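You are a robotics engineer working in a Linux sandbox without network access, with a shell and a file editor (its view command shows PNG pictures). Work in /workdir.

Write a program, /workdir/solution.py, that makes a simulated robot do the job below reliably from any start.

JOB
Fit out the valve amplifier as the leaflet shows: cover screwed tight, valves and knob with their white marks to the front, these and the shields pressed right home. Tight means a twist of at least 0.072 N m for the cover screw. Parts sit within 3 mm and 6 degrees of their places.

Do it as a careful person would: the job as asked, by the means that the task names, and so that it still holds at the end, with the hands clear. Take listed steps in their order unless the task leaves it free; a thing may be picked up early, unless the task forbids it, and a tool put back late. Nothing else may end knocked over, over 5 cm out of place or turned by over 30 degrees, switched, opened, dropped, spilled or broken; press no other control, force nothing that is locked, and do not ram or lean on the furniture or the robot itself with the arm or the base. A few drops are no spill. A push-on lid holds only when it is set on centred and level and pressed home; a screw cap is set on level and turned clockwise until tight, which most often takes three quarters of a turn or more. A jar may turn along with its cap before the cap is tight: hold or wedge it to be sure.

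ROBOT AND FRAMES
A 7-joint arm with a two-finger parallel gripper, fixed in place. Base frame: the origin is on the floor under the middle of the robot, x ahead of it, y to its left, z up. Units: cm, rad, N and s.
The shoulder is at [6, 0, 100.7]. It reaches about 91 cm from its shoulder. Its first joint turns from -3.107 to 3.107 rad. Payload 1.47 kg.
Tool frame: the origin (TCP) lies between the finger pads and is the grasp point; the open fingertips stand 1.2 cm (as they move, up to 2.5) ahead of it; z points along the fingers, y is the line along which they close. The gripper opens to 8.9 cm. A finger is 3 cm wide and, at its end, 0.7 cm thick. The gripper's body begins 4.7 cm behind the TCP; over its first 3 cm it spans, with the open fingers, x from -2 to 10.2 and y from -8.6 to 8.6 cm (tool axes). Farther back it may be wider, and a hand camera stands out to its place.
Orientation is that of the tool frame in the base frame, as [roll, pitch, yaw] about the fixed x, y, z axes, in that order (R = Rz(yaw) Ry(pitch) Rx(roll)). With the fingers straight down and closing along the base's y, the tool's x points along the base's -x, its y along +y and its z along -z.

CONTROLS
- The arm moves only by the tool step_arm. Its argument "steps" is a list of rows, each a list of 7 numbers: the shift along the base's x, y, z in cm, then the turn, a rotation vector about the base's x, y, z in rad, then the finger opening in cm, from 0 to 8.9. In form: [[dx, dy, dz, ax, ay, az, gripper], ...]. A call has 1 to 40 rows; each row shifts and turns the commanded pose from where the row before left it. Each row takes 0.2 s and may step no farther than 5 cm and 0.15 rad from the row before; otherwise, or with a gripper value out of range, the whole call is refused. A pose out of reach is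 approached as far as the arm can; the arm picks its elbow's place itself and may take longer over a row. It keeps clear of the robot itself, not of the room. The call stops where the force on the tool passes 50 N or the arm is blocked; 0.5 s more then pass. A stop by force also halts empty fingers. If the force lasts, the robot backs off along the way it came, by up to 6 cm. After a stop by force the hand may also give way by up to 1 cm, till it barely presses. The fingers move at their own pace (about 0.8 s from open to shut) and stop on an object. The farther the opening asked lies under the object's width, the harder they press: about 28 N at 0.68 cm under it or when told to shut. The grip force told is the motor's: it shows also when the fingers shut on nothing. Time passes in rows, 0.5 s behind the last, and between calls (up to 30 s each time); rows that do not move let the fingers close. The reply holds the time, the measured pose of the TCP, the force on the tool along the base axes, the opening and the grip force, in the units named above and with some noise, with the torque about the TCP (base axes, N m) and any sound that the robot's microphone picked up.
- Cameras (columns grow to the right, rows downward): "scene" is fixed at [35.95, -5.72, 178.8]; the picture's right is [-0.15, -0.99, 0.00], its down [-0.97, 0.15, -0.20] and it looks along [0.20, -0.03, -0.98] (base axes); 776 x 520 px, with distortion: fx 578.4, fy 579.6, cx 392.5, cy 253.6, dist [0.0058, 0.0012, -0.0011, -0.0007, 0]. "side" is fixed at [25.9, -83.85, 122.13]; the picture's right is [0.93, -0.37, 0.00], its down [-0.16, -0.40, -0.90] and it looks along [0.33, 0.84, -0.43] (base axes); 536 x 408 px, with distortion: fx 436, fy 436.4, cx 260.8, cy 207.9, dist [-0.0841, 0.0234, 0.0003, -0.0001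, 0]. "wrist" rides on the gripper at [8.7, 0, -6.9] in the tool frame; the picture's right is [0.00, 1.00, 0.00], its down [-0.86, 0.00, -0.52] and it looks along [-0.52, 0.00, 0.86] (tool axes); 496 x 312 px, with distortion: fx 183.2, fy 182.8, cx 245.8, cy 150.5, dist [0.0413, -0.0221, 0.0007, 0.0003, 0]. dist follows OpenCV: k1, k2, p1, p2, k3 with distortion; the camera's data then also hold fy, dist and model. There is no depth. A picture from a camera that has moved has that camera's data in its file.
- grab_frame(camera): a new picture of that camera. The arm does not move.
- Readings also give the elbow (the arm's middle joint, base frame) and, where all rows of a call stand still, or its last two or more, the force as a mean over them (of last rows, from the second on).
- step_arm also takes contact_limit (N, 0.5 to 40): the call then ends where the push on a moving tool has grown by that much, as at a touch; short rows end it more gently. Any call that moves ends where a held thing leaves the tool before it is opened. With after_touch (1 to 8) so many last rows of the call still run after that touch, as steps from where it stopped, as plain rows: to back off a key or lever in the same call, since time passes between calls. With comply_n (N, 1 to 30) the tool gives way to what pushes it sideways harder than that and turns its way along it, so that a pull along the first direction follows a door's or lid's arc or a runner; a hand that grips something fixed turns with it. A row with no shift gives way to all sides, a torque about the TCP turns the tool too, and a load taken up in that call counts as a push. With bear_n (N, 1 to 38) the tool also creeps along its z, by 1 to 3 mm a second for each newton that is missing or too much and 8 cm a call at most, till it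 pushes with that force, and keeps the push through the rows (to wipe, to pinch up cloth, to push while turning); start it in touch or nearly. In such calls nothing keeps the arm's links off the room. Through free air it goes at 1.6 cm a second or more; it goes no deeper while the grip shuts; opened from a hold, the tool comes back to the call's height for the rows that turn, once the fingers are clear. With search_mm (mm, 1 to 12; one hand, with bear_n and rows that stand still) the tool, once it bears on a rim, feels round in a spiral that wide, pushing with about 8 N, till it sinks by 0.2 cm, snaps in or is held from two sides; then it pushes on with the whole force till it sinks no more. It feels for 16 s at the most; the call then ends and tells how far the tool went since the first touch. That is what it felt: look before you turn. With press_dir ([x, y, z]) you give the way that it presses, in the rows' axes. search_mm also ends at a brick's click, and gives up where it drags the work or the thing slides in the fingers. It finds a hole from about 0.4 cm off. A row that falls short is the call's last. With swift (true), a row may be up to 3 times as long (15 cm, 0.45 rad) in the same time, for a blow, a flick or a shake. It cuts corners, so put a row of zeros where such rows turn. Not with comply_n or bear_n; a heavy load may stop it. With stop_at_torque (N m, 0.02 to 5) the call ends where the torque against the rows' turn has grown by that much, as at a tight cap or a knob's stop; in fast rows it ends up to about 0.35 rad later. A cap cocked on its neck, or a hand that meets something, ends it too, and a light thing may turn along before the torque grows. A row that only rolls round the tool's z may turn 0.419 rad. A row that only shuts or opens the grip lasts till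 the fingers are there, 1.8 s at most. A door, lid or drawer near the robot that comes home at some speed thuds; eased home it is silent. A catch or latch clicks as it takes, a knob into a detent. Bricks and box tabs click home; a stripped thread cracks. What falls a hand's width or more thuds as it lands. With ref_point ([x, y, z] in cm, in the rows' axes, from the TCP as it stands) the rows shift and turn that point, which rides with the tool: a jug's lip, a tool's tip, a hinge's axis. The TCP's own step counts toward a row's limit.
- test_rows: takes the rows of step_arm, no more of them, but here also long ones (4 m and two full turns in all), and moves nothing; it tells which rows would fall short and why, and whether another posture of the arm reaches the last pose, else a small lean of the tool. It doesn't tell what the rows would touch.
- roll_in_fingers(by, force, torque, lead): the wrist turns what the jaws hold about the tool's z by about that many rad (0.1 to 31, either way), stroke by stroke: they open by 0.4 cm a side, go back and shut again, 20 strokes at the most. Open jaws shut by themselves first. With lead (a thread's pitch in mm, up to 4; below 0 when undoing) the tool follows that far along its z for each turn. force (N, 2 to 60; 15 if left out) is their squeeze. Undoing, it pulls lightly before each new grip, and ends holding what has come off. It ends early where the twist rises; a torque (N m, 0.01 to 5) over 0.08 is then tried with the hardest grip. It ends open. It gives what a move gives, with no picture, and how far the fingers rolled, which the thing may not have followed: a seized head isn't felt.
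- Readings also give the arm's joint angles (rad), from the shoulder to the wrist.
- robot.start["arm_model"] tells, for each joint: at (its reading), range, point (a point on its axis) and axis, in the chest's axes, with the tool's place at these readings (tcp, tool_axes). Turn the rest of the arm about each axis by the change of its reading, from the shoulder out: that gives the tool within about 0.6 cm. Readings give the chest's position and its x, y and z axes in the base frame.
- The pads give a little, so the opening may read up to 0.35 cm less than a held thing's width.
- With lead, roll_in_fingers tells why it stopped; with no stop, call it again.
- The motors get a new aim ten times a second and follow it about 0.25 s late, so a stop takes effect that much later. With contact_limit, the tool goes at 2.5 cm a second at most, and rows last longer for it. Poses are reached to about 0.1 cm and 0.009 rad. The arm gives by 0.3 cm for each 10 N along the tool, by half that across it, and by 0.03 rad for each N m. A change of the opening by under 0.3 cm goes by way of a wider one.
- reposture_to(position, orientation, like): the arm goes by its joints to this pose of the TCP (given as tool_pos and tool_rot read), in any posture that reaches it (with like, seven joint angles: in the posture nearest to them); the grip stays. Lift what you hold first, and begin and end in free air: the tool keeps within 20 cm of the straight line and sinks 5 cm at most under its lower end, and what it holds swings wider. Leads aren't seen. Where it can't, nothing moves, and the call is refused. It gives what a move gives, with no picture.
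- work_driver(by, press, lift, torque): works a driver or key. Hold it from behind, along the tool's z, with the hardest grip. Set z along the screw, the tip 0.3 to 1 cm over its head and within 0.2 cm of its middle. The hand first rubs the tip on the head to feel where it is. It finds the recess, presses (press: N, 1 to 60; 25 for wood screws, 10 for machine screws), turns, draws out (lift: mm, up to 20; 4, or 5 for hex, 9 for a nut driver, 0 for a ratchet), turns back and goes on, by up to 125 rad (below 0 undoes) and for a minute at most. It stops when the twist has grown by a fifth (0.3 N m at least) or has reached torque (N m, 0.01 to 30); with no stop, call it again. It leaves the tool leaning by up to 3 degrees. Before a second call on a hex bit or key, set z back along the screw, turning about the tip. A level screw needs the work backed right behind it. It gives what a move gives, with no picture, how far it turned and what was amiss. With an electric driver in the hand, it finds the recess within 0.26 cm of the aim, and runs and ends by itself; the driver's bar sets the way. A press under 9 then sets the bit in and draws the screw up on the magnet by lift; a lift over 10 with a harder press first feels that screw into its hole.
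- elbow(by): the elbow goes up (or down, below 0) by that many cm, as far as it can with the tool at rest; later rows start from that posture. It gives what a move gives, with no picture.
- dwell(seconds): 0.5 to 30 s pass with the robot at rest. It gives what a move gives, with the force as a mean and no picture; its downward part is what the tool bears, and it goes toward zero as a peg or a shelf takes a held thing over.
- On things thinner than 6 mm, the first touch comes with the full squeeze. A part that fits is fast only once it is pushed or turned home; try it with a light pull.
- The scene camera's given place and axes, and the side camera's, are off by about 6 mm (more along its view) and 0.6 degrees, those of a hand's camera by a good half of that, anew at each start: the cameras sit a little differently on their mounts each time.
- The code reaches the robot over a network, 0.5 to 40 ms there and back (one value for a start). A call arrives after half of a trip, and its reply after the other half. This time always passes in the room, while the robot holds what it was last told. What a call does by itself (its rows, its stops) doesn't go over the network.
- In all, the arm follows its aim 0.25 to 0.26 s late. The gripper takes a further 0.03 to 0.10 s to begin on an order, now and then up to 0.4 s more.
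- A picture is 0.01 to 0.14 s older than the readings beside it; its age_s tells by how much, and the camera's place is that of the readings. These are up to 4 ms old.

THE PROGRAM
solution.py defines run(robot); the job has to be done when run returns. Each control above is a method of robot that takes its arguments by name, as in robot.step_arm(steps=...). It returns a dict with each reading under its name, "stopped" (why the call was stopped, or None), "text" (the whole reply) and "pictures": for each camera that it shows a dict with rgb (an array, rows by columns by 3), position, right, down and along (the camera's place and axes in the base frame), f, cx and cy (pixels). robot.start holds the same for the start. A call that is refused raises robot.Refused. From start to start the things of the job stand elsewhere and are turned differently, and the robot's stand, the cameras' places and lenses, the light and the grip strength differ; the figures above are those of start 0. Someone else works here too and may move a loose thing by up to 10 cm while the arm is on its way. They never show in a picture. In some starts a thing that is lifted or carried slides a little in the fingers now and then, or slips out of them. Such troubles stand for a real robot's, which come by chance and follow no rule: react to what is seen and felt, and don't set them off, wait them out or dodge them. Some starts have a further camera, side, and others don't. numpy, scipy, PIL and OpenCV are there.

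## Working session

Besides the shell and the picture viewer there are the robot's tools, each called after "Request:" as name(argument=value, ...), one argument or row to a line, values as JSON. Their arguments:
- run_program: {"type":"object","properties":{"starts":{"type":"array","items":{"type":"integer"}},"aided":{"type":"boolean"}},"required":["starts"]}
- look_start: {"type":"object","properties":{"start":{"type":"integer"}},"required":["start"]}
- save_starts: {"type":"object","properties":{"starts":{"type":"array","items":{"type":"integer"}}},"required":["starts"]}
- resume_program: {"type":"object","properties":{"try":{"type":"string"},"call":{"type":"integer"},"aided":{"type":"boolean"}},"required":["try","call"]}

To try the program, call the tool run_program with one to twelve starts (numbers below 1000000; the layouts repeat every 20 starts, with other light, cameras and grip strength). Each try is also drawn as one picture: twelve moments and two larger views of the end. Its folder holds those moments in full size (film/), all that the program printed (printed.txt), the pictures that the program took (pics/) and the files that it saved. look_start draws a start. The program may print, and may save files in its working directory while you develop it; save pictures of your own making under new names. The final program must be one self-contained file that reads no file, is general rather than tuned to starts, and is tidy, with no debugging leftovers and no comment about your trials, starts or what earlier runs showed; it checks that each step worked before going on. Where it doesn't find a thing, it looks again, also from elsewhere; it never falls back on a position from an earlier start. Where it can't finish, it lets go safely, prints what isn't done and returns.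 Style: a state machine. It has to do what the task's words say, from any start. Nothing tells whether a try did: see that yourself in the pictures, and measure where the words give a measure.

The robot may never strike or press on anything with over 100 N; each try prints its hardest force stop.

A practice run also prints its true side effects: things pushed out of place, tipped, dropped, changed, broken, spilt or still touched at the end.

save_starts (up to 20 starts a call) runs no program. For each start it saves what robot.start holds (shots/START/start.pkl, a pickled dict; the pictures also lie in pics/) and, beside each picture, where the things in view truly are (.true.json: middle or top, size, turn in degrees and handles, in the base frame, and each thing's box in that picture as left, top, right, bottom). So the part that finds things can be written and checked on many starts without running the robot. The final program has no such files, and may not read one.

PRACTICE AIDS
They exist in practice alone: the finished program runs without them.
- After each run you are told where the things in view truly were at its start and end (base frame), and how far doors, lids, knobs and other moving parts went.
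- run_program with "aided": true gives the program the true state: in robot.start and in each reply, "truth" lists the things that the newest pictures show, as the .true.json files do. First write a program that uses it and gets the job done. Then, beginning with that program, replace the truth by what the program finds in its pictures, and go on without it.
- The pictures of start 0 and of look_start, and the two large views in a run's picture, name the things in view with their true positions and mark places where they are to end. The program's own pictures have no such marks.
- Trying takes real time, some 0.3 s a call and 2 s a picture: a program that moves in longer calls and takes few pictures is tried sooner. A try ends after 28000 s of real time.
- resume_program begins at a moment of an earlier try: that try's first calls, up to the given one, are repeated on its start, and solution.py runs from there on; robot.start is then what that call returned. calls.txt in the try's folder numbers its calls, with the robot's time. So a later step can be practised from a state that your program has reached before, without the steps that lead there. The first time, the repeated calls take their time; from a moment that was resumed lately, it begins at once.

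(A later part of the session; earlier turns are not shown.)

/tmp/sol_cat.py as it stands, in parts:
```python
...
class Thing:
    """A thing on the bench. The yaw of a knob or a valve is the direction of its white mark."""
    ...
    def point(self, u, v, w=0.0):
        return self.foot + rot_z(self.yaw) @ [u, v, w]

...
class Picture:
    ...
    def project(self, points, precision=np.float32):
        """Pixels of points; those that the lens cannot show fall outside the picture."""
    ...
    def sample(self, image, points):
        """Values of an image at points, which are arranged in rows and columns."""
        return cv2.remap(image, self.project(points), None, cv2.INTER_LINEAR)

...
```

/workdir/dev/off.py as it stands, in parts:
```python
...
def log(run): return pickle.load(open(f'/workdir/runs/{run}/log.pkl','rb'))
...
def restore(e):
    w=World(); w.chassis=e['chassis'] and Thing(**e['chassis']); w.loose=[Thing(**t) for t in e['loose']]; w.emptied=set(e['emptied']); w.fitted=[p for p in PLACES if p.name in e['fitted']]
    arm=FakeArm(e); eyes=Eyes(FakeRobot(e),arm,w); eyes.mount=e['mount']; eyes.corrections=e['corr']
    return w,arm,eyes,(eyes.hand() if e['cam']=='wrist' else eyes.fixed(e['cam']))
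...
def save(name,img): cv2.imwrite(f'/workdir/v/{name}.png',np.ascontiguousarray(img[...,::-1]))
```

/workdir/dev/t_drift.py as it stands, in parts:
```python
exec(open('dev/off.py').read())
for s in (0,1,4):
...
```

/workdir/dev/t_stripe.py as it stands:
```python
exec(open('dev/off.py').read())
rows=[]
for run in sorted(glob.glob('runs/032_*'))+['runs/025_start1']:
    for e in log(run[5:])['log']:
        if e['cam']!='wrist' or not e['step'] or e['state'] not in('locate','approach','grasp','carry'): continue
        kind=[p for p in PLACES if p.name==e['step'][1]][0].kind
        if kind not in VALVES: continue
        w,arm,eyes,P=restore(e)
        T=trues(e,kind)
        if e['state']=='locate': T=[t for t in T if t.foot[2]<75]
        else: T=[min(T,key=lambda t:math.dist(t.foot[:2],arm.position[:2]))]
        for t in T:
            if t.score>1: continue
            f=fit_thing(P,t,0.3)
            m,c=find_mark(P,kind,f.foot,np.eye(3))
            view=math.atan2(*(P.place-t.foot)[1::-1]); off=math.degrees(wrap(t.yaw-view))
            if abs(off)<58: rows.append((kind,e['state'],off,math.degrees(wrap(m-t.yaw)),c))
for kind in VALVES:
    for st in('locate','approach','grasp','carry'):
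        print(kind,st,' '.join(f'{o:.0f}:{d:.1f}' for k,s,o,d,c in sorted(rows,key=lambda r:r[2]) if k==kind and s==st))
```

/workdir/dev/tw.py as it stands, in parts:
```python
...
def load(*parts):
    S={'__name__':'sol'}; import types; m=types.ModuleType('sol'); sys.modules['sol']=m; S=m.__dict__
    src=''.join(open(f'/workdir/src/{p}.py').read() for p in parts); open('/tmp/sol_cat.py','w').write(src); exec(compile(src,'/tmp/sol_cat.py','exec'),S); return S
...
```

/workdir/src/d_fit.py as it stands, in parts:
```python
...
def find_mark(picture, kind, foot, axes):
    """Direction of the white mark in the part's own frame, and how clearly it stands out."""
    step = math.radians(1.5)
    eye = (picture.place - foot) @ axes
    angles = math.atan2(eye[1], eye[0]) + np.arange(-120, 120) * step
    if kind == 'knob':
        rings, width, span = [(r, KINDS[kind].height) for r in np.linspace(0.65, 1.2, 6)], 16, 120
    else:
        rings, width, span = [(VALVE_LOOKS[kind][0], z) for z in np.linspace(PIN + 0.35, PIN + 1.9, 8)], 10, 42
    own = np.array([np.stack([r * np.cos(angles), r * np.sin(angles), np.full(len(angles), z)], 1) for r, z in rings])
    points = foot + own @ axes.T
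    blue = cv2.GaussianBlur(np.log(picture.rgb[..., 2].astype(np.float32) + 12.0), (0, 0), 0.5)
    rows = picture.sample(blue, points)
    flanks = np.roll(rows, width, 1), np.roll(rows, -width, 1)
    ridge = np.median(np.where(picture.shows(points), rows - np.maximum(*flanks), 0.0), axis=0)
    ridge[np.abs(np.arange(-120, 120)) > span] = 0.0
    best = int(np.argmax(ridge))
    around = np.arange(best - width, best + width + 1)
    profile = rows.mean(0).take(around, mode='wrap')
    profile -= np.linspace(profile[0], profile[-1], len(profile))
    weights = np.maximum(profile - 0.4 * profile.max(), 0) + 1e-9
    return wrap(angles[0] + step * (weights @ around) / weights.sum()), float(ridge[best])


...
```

```bash
cd /workdir; head -14 runs/032_start3/trace.txt | cut -c1-330; echo; grep -nE -B3 -A3 '^(locate|approach):' runs/032_start2/trace.txt | cut -c1-200 | head -50
cat > dev/v_pics.py <<'E'
# v_pics.py RUN n n n ... : montage of logged pictures
exec(open('dev/off.py').read())
D=log(sys.argv[1]); ims=[]
for n in map(int,sys.argv[2:]):
    e=min(D['log'],key=lambda e:abs(e['n']-n)); im=np.asarray(e['pic']['rgb']).copy(); im=cv2.resize(im,(620,390)); im=(255*(im/255.)**0.75).astype(np.uint8)
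    cv2.putText(im,f"{e['n']} {e['state']}",(5,15),0,0.5,(255,255,0),1); ims.append(im)
while len(ims)%2: ims.append(0*ims[0])
save('pics',np.vstack([np.hstack(ims[i:i+2]) for i in range(0,len(ims),2)]))
E
python3 - <<'E'
import pickle
for r in ('032_start3','032_start2'):
    print([(e['n'],e['state'][:3],e['cam'][0],e['step'][1][:9]) for e in pickle.load(open(f'/workdir/runs/{r}/log.pkl','rb'))['log'] if e['state'] in ('survey','locate','approach')])
E
```

```text
#0 t=0.0 survey knob
    [('tool stand', [74.4, -25.0], 0.64), ('tool stand', [62.8, 43.1], 0.64), ('rack', [64.8, 22.8], np.float64(0.7)), ('cover', [54.9, -27.6], 0.77), ('shield', [44.2, -26.0], 0.69), ('shield', [48.5, -37.9], 0.62), ('block', [64.3, -32.5], 0.79)]
#2 t=2.3 calibrate knob
   mount [-0.036, -0.168, -0.696, -0.0, -0.004, 0.009]
    chassis [53.79 -3.05 73.05] s=1.00 err [-0.01 -0.05  0.05] yaw -0.6 tilt 0
    [('tool stand', [73.2, -24.8], 0.64), ('tool stand', [63.1, 43.3], 0.64), ('rack', [64.7, 23.0], np.float64(0.7)), ('cover', [53.7, -26.9], 0.77), ('shield', [43.0, -25.1], 0.69), ('shield', [47.1, -37.0], 0.62), ('block', [63.0, -32.0], 0.79)]
#8 t=20.9 next knob
#8 t=20.9 locate knob
locate: no knob is found
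#8 t=20.9 recover knob
#10 t=32.9 next knob
#10 t=32.9 locate knob
locate: no knob is found
#10 t=32.9 recover knob

71-   RESULT driver [57.73  0.2  77.21] s=0.00 err [-0.07  0.   -0.19] yaw -0.9 tilt 1
72-#131 t=207.6 next left driver valve
73-#131 t=207.6 locate left driver valve
74:locate: no driver is found
75-#142 t=245.2 recover left driver valve
76-#144 t=247.9 next left driver valve
77-#144 t=247.9 locate left driver valve
--
102-    shield [31.88 20.05 72.91] s=0.54 err [-24.12  34.85  -0.14] yaw -48.0 tilt 0
103-   hold [0.85 0.   6.95] lean -7 spin -40
104-#199 t=336.6 approach right shield
105:approach: the shield no longer stands as it did
106-#201 t=340.8 recover right shield
107-#203 t=343.2 next right shield
108-#203 t=343.2 locate right shield
109-    shield [30.99 14.97 72.91] s=0.51 err [-25.01  29.77  -0.14] yaw -48.0 tilt 0
110-   hold [0.85 0.   6.95] lean -7 spin -30
111-#205 t=344.2 approach right shield
112:approach: the shield no longer stands as it did
113-#207 t=346.7 recover right shield
114-#209 t=349.3 survey right shield
115-    [('tool stand', [83.3, -18.2], 0.63), ('tool stand', [73.5, 53.2], 0.65), ('rack', [63.0, 30.8], np.float64(0.75)), ('cover', [65.3, -20.2], 0.82), ('shield', [55.7, -14.7], 0.7), ('shield', [
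[(2, 'sur', 's', 'knob'), (15, 'sur', 's', 'knob'), (22, 'sur', 's', 'knob')]
[(2, 'sur', 's', 'knob'), (11, 'loc', 'w', 'knob'), (13, 'app', 'w', 'knob'), (44, 'loc', 'w', 'rectifier'), (47, 'loc', 'w', 'rectifier'), (49, 'app', 'w', 'rectifier'), (93, 'loc', 'w', 'right dri'), (95, 'app', 'w', 'right dri'), (133, 'loc', 'w', 'left driv'), (136, 'loc', 'w', 'left driv'), (138, 'loc', 'w', 'left driv'), (140, 'loc', 'w', 'left driv'), (142, 'loc', 'w', 'left driv'), (147, 'loc', 'w', 'left driv'), (149, 'app', 'w', 'left driv'), (190, 'loc', 'w', 'right shi'), (192, 'loc', 'w', 'right shi'), (195, 'loc', 'w', 'right shi'), (197, 'loc', 'w', 'right shi'), (199, 'loc', 'w', 'right shi'), (201, 'app', 'w', 'right shi'), (205, 'loc', 'w', 'right shi'), (207, 'app', 'w', 'right shi'), (212, 'sur', 's', 'right shi'), (214, 'loc', 'w', 'right shi'), (216, 'app', 'w', 'right shi'), (267, 'loc', 'w', 'left shie'), (269, 'app', 'w', 'left shie'), (322, 'loc', 'w', 'right pow'), (324, 'app', 'w', 'right pow'), (362, 'loc', 'w', 'left powe'), (365, 'loc', 'w', 'left powe'), (368, 'app', 'w', 'left powe')]
```

```bash
cd /workdir; python3 dev/v_pics.py 032_start3 2; cp v/pics.png v/p0.png; python3 dev/v_pics.py 032_start2 133 136 138 142 147 190; python3 - <<'E'
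import cv2,numpy as np
a=cv2.imread('/workdir/v/p0.png'); b=cv2.imread('/workdir/v/pics.png'); a[:,620:]=cv2.resize(a[120:300,330:600],(620,390))
cv2.imwrite('/workdir/v/pics.png',np.vstack([a,b]))
E
```

```text
(no output)
```

View /workdir/v/pics.png

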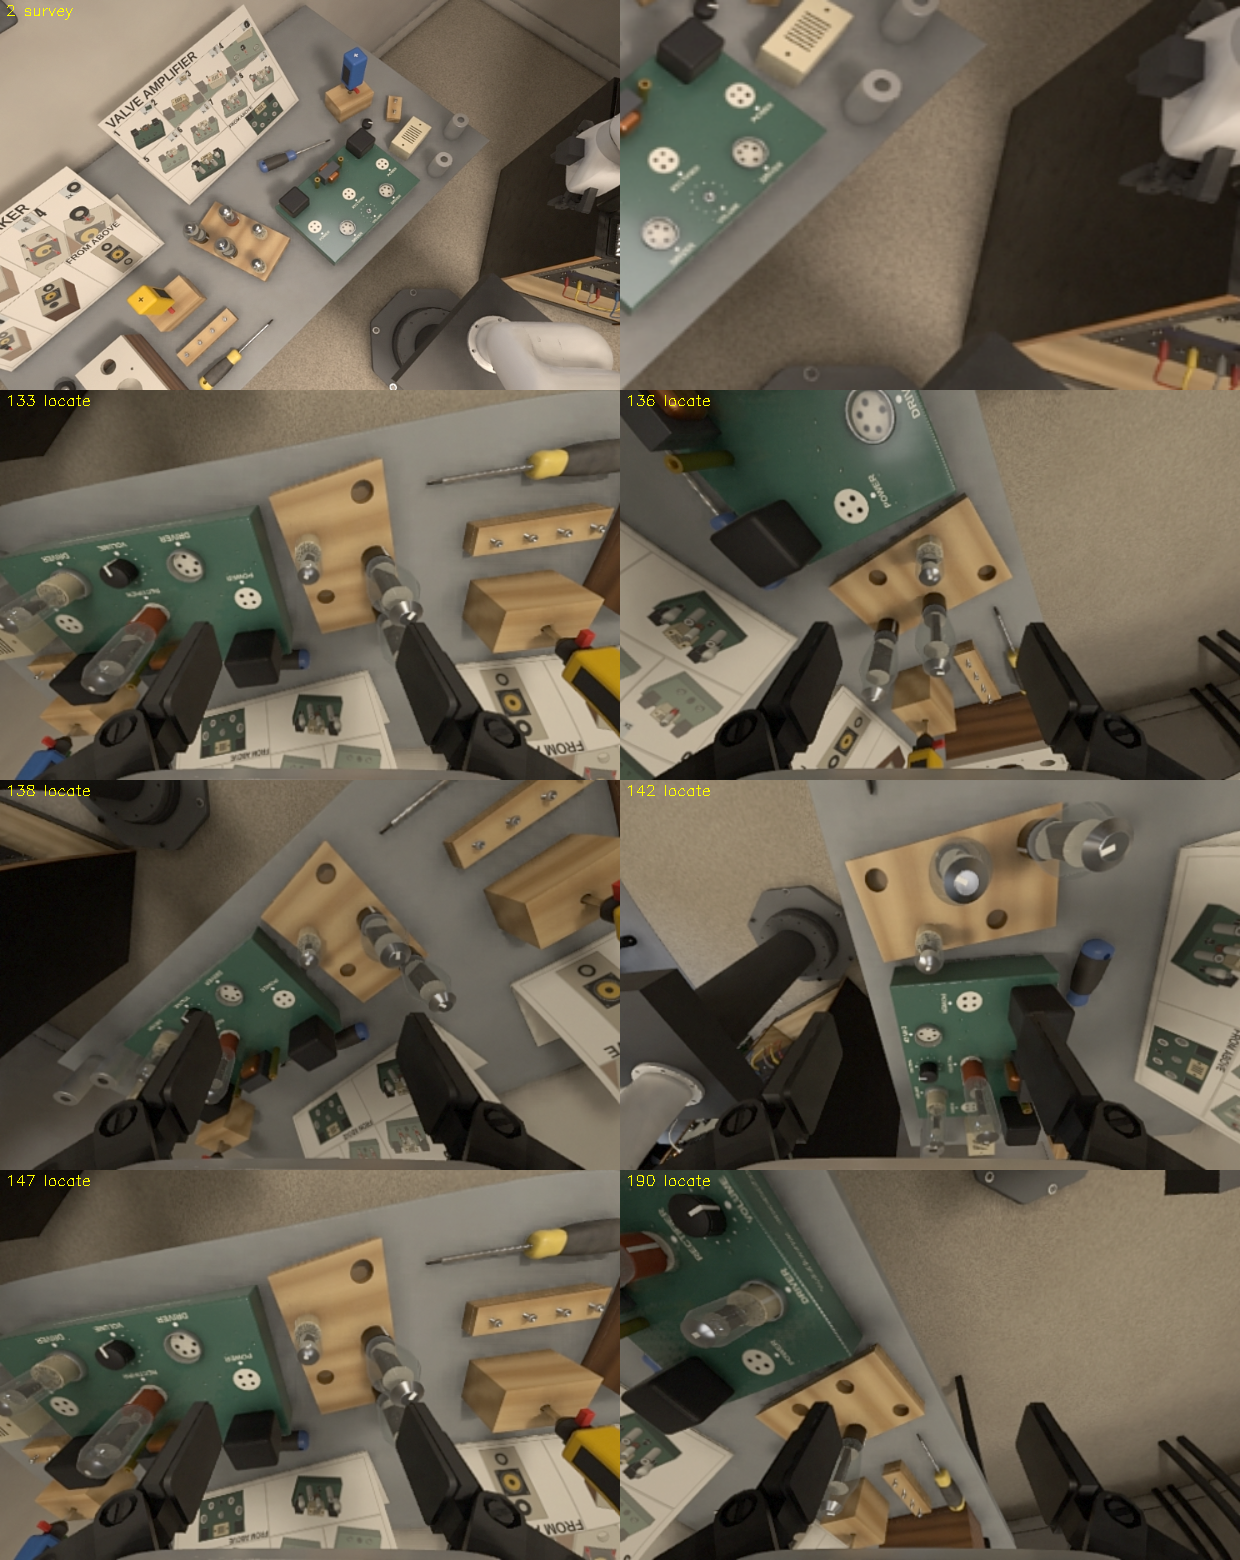

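```bash
cd /workdir; cat dev/x6.py | head -60; echo ......; cat dev/x8.py | head -40; ls runs/029_start3 runs/029_start3/film | head -30; python3 - <<'E'
import pickle
for r in ('029_start3',):
    D=pickle.load(open(f'/workdir/runs/{r}/log.pkl','rb'))
    print([(e['n'],e['cam'][0]) for e in D['log']])
    print([x for x in D['log'][0]['truth'] if 'electric' in x['name'] or 'bar' in x['name'] or 'blue' in x['name']])
    print(D['start']['arm_model']['range'])
E
```

```text
def experiment(robot, job):
    arm = job.arm; job.eyes.hand()
    c = np.array([73.35, -24.4, 73.6]); yaw = math.radians(-12); tilt = math.radians(35)
    def tr(tag, cam='wrist'):
        T = truths(robot, 'electric', 'screw', cam=cam); print(tag, show(T))
    grasp = np.r_[c + UP * 18.4, yaw, tilt]
    arm.opening = 7.0
    job.world.loose = [t for t in job.world.loose if t.kind != 'tool stand' or math.dist(t.foot, c) > 3]
    arm.line(shifted(arm.pose, UP * 14), pace=3)
    hover = shifted(grasp, -tool_axes(yaw, tilt)[:, 2] * 9)
    job.go(hover); print('J', arm.joints); tr('hover')
    print(arm.line(grasp, touch=3.0)); arm.align(grasp, np.zeros(3), 0.05); tr('at')
    arm.fingers(0); say(arm, 'shut'); tr('shut')
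    tip = arm.axes.T @ (c - arm.position); print('tip', tip)
    arm.line(shifted(grasp, UP * 8.5), pace=0.6); arm.step(np.zeros((5, 6))); say(arm, 'lifted'); tr('lifted'); print(arm.at(tip), arm.joints)
    s = np.array([60.4, -6.9, 84.9])
    over = lambda h: np.r_[s + UP * h - tool_axes(yaw, tilt) @ tip, yaw, tilt]
    arm.line(np.r_[arm.position[:2], over(1.5)[2], yaw, tilt], pace=1.5)
    arm.line(over(1.5), pace=2); tr('over'); tr('over', 'scene'); print(arm.joints)
    arm.align(over(0.4), tip, 0.04)
    arm.line(over(-1), pace=0.1, touch=2.5); say(arm, 'touch'); print(arm.at(tip) - s)
    for f in (4, 7, 10, 10, 10, 10):
        arm.bear(f, rows=15); say(arm, f); print('tip', arm.at(tip) - s, arm.reply['moment']); tr('bear')
......
def experiment(robot, job):
    arm = job.arm; arm.opening = 0.0
    def tr():
        T = robot.grab_frame(camera='wrist')['truth']
        s = [x for x in T if x['name'] == 'cover screw' and x['centre'][1] < -5]; d = [x for x in T if 'shaft' in x['name'] and x['centre'][1] < 10]
        return s and (s[0]['centre'][2], s[0]['yaw']), d and d[0]['now']
    def press(rows, f, turn, **kw):
        ok = arm.step([[0, 0, 0, 0, 0, turn]] * rows, bear_n=f, press_dir=[0, 0, -1], **kw); d = arm.reply
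        print(f"f={f} t={d['t']} p={d['tool_pos']} F={d['force']} Mz={d['moment'][2]}", (d['stopped'] or '')[:70], d['text'].partition('heard')[2][:40], tr()); return ok
    for f in (5, 6, 7, 8): press(8, f, 0.0)
    for k in range(3):
        if not press(25, 8, -0.004, stop_at_torque=0.1): break
    arm.line(shifted(arm.pose, UP * 1.0)); print(tr(), truths(robot, 'screw', cam='scene'))
    try:
        d = robot.work_driver(by=3.0, press=10, lift=4, torque=0.12); arm.note(d); print(d['text'].replace('\n', ' | ')[:190]); print(d['text'].replace('\n', ' | ')[-190:]); print(tr())
    except Exception as e: print(e)
runs/029_start3:
calls.txt
film
film.png
log.pkl
pics
printed.txt
solution.py
trace.txt

runs/029_start3/film:
00_0s.png
01_22s.png
02_41s.png
03_59s.png
04_69s.png
05_87s.png
06_105s.png
07_122s.png
08_142s.png
09_162s.png
10_176s.png
11_194s.png
[(86, 'w'), (89, 'w'), (93, 'w'), (95, 'w'), (98, 'w'), (101, 'w'), (102, 's'), (110, 'w'), (112, 'w'), (114, 'w'), (116, 'w'), (118, 'w'), (120, 'w')]
[{'name': 'electric cross screwdriver', 'centre': [73.3, -24.4, 88.9], 'size': [4.2, 4.2, 13.4], 'yaw': -102.0, 'tilt': 0, 'foot_top_z': [82.2, 95.6]}, {'name': 'way bar (green end pushed in: it drives in; red: o', 'centre': [72.9, -24.3, 83.8], 'moves': 'slides', 'axis': [-0.98, 0.2, -0.01], 'now': 0.5, 'shut_open': [-0.5, 0.5]}]
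[[-3.05433, 3.05433], [-2.02458, 2.05949], [-3.05433, 3.05433], [-0.05236, 3.15905], [-3.05433, 3.05433], [-1.65806, 3.10669], [-3.05433, 3.05433]]
```

```bash
cd /workdir; python3 dev/v_pics.py 029_start3 86 89 98 101; python3 - <<'E'
import cv2,numpy as np,glob
a=cv2.imread('/workdir/v/pics.png'); f=cv2.imread(sorted(glob.glob('/workdir/runs/029_start3/film/*'))[-1]); print(f.shape)
g=cv2.imread('/workdir/runs/029_start3/film.png'); print(g.shape)
f=cv2.resize(f,(620,int(f.shape[0]*620/f.shape[1])))
s=cv2.imread('/workdir/shots/9/pics/000_side.png') if glob.glob('/workdir/shots/9/pics/000_side.png') else cv2.imread('/workdir/start0/pics/000_side.png')
s=cv2.resize(s,(620,f.shape[0]))
cv2.imwrite('/workdir/v/pics.png',np.vstack([a,np.hstack([f,s])]))
E
```

```text
(400, 640, 3)
(1000, 1280, 3)
```

View /workdir/v/pics.png

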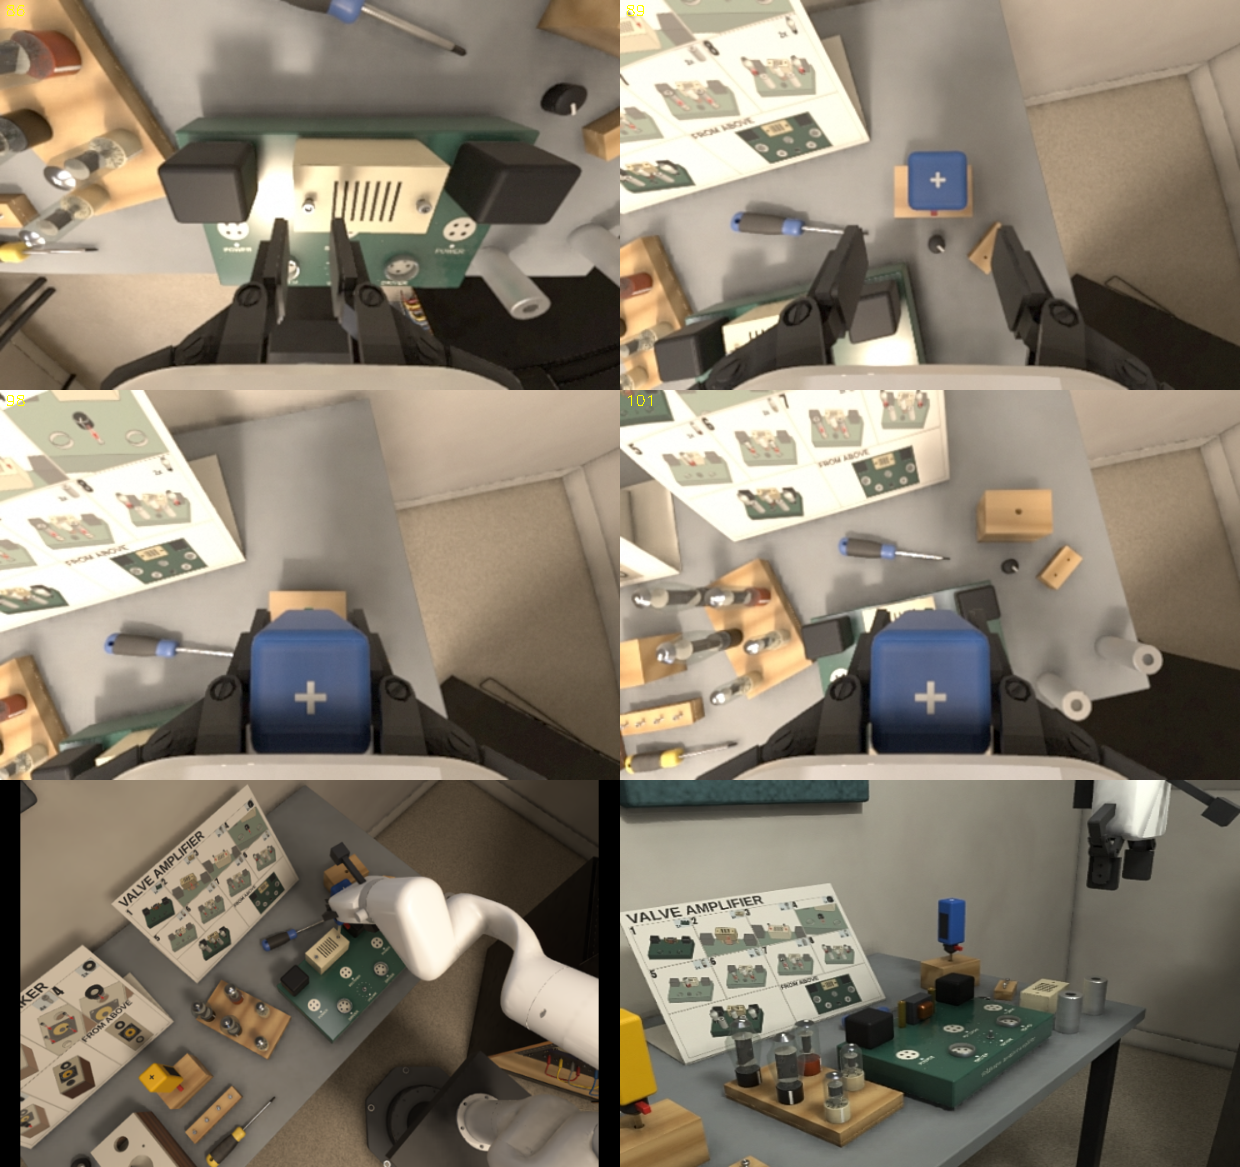

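```bash
cd /workdir; cat > dev/v_tool.py <<'E'
exec(open('dev/off.py').read())
D=log('029_start3'); ims=[]
for e in D['log'][1:4]:
    P=restore(e)[3]; k=Thing('tall tool',np.array([73.33,-24.4,73.6]),math.radians(-12))
    t=np.arange(-180,180)/60.
    im=P.sample(P.rgb,np.array([[k.point(u,-v,22.0) for u in t] for v in t])).copy()
    cv2.rectangle(im,(180-126,180-126),(180+126,180+126),(0,255,0),1); ims.append(im)
    g=im[120:240,120:240,0].astype(float); g=g-np.median(g); m=g>g.max()/2
    ys,xs=np.nonzero(m); print(e['n'],(xs.min()-60)/60,(xs.max()-60)/60,(ys.min()-60)/60,(ys.max()-60)/60,'w',m[:,xs.min()+8].sum()/60)
e=D['log'][3]; P=restore(e)[3]; im=P.rgb.copy()
for z in (8.6,22.0):
    cv2.polylines(im,[np.round(P.project(np.array([k.point(a*2.1,b*2.1,z) for a,b in ((1,1),(1,-1),(-1,-1),(-1,1))]))).astype(np.int32)],True,(0,255,0),1)
ims.append(cv2.resize(im[140:312,162:334],(360,360),interpolation=cv2.INTER_CUBIC))
save('pics',np.hstack(ims))
E
python3 dev/v_tool.py
sed -i 's/\[(VALVE_LOOKS\[kind\]\[0\], z) for z in np.linspace(PIN + 0.35, PIN + 1.9, 8)\], 10, 42/[(VALVE_LOOKS[kind][0] + 0.16, z) for z in np.linspace(PIN + 0.45, PIN + 2.0, 8)], 10, 36/' src/d_fit.py
sed -i "s/f'{o:.0f}:{d:.1f}'/f'{o:.0f}:{d:.0f}' + (f'({c:.2f})' if kind=='driver' or abs(d)>5 or c<0.35 else '')/" dev/t_stripe.py; python3 dev/t_stripe.py
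```

```text
89 -0.65 0.36666666666666664 -0.4666666666666667 0.5166666666666667 w 0.25
93 -0.4166666666666667 0.31666666666666665 -0.5166666666666667 0.4666666666666667 w 0.21666666666666667
95 -0.31666666666666665 0.45 -0.5 0.48333333333333334 w 0.16666666666666666
rectifier locate -21:-1 -20:0 -15:1 -13:-1 43:2 43:-1 54:1(0.12) 55:-0(0.18) 57:-57(0.01)
rectifier approach -41:-3 -40:-3(0.34) -38:-1 -36:-4 -36:-2 -31:-2
rectifier grasp -33:1 -32:3 -32:2 -31:1 -28:1
rectifier carry -33:1 -32:1 -31:0 -30:2 -29:1 -22:-1
driver locate -57:7(0.05) -57:38(0.03) -54:6(0.02) -51:45(0.07) -35:58(0.02) -33:4(0.10) -32:2(0.18) -19:1(0.09) -17:1(0.22) -14:0(0.16) -8:2(0.19) -7:1(0.05) -3:1(0.09) 1:-2(0.12) 51:-66(0.05) 52:-5(0.06)
driver approach -54:-126(0.00) -39:2(0.23) -38:3(0.18) -30:-0(0.16) -29:1(0.04) -16:-31(0.08) -7:-1(0.27) 20:-2(0.28) 22:1(0.27) 23:-3(0.25) 31:-2(0.25) 32:-1(0.25)
driver grasp -55:107(0.03) -33:-3(0.14) -30:-1(0.08) -26:1(0.25) -15:0(0.15) -6:0(0.32) 18:-2(0.33) 20:-2(0.39) 27:-1(0.31) 29:-2(0.30)
driver carry -54:6(0.45) -33:1(0.24) -33:1(0.24) -30:1(0.26) -25:-1(0.27) -16:2(0.28) -6:0(0.26) 18:-1(0.32) 20:-2(0.35) 22:-1(0.30) 27:-1(0.30) 29:-1(0.26)
power locate -44:-1 -42:1 -41:1 -29:0 -26:-0 -24:1 -22:2 14:-43(0.05) 15:-25(0.22) 18:-1 21:-1 21:-49(0.14) 23:28(0.11) 24:29(0.06) 26:-23(0.12) 29:-0 30:-3 33:-0 35:-3
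power approach -42:0 -40:1 -26:0 -18:1 -17:0 -17:2 -16:2 -7:-1 19:-1 20:-1 21:-4 28:-1
power grasp -35:1 -34:1 -26:1 -20:-2 -18:2 -17:0 -6:-2 12:-1 20:-0 28:-0
power carry -36:2 -35:1 -26:4 -21:-2 -19:2 -18:1 -12:-1 -6:-2 12:-3 19:-2 20:4 27:3
```

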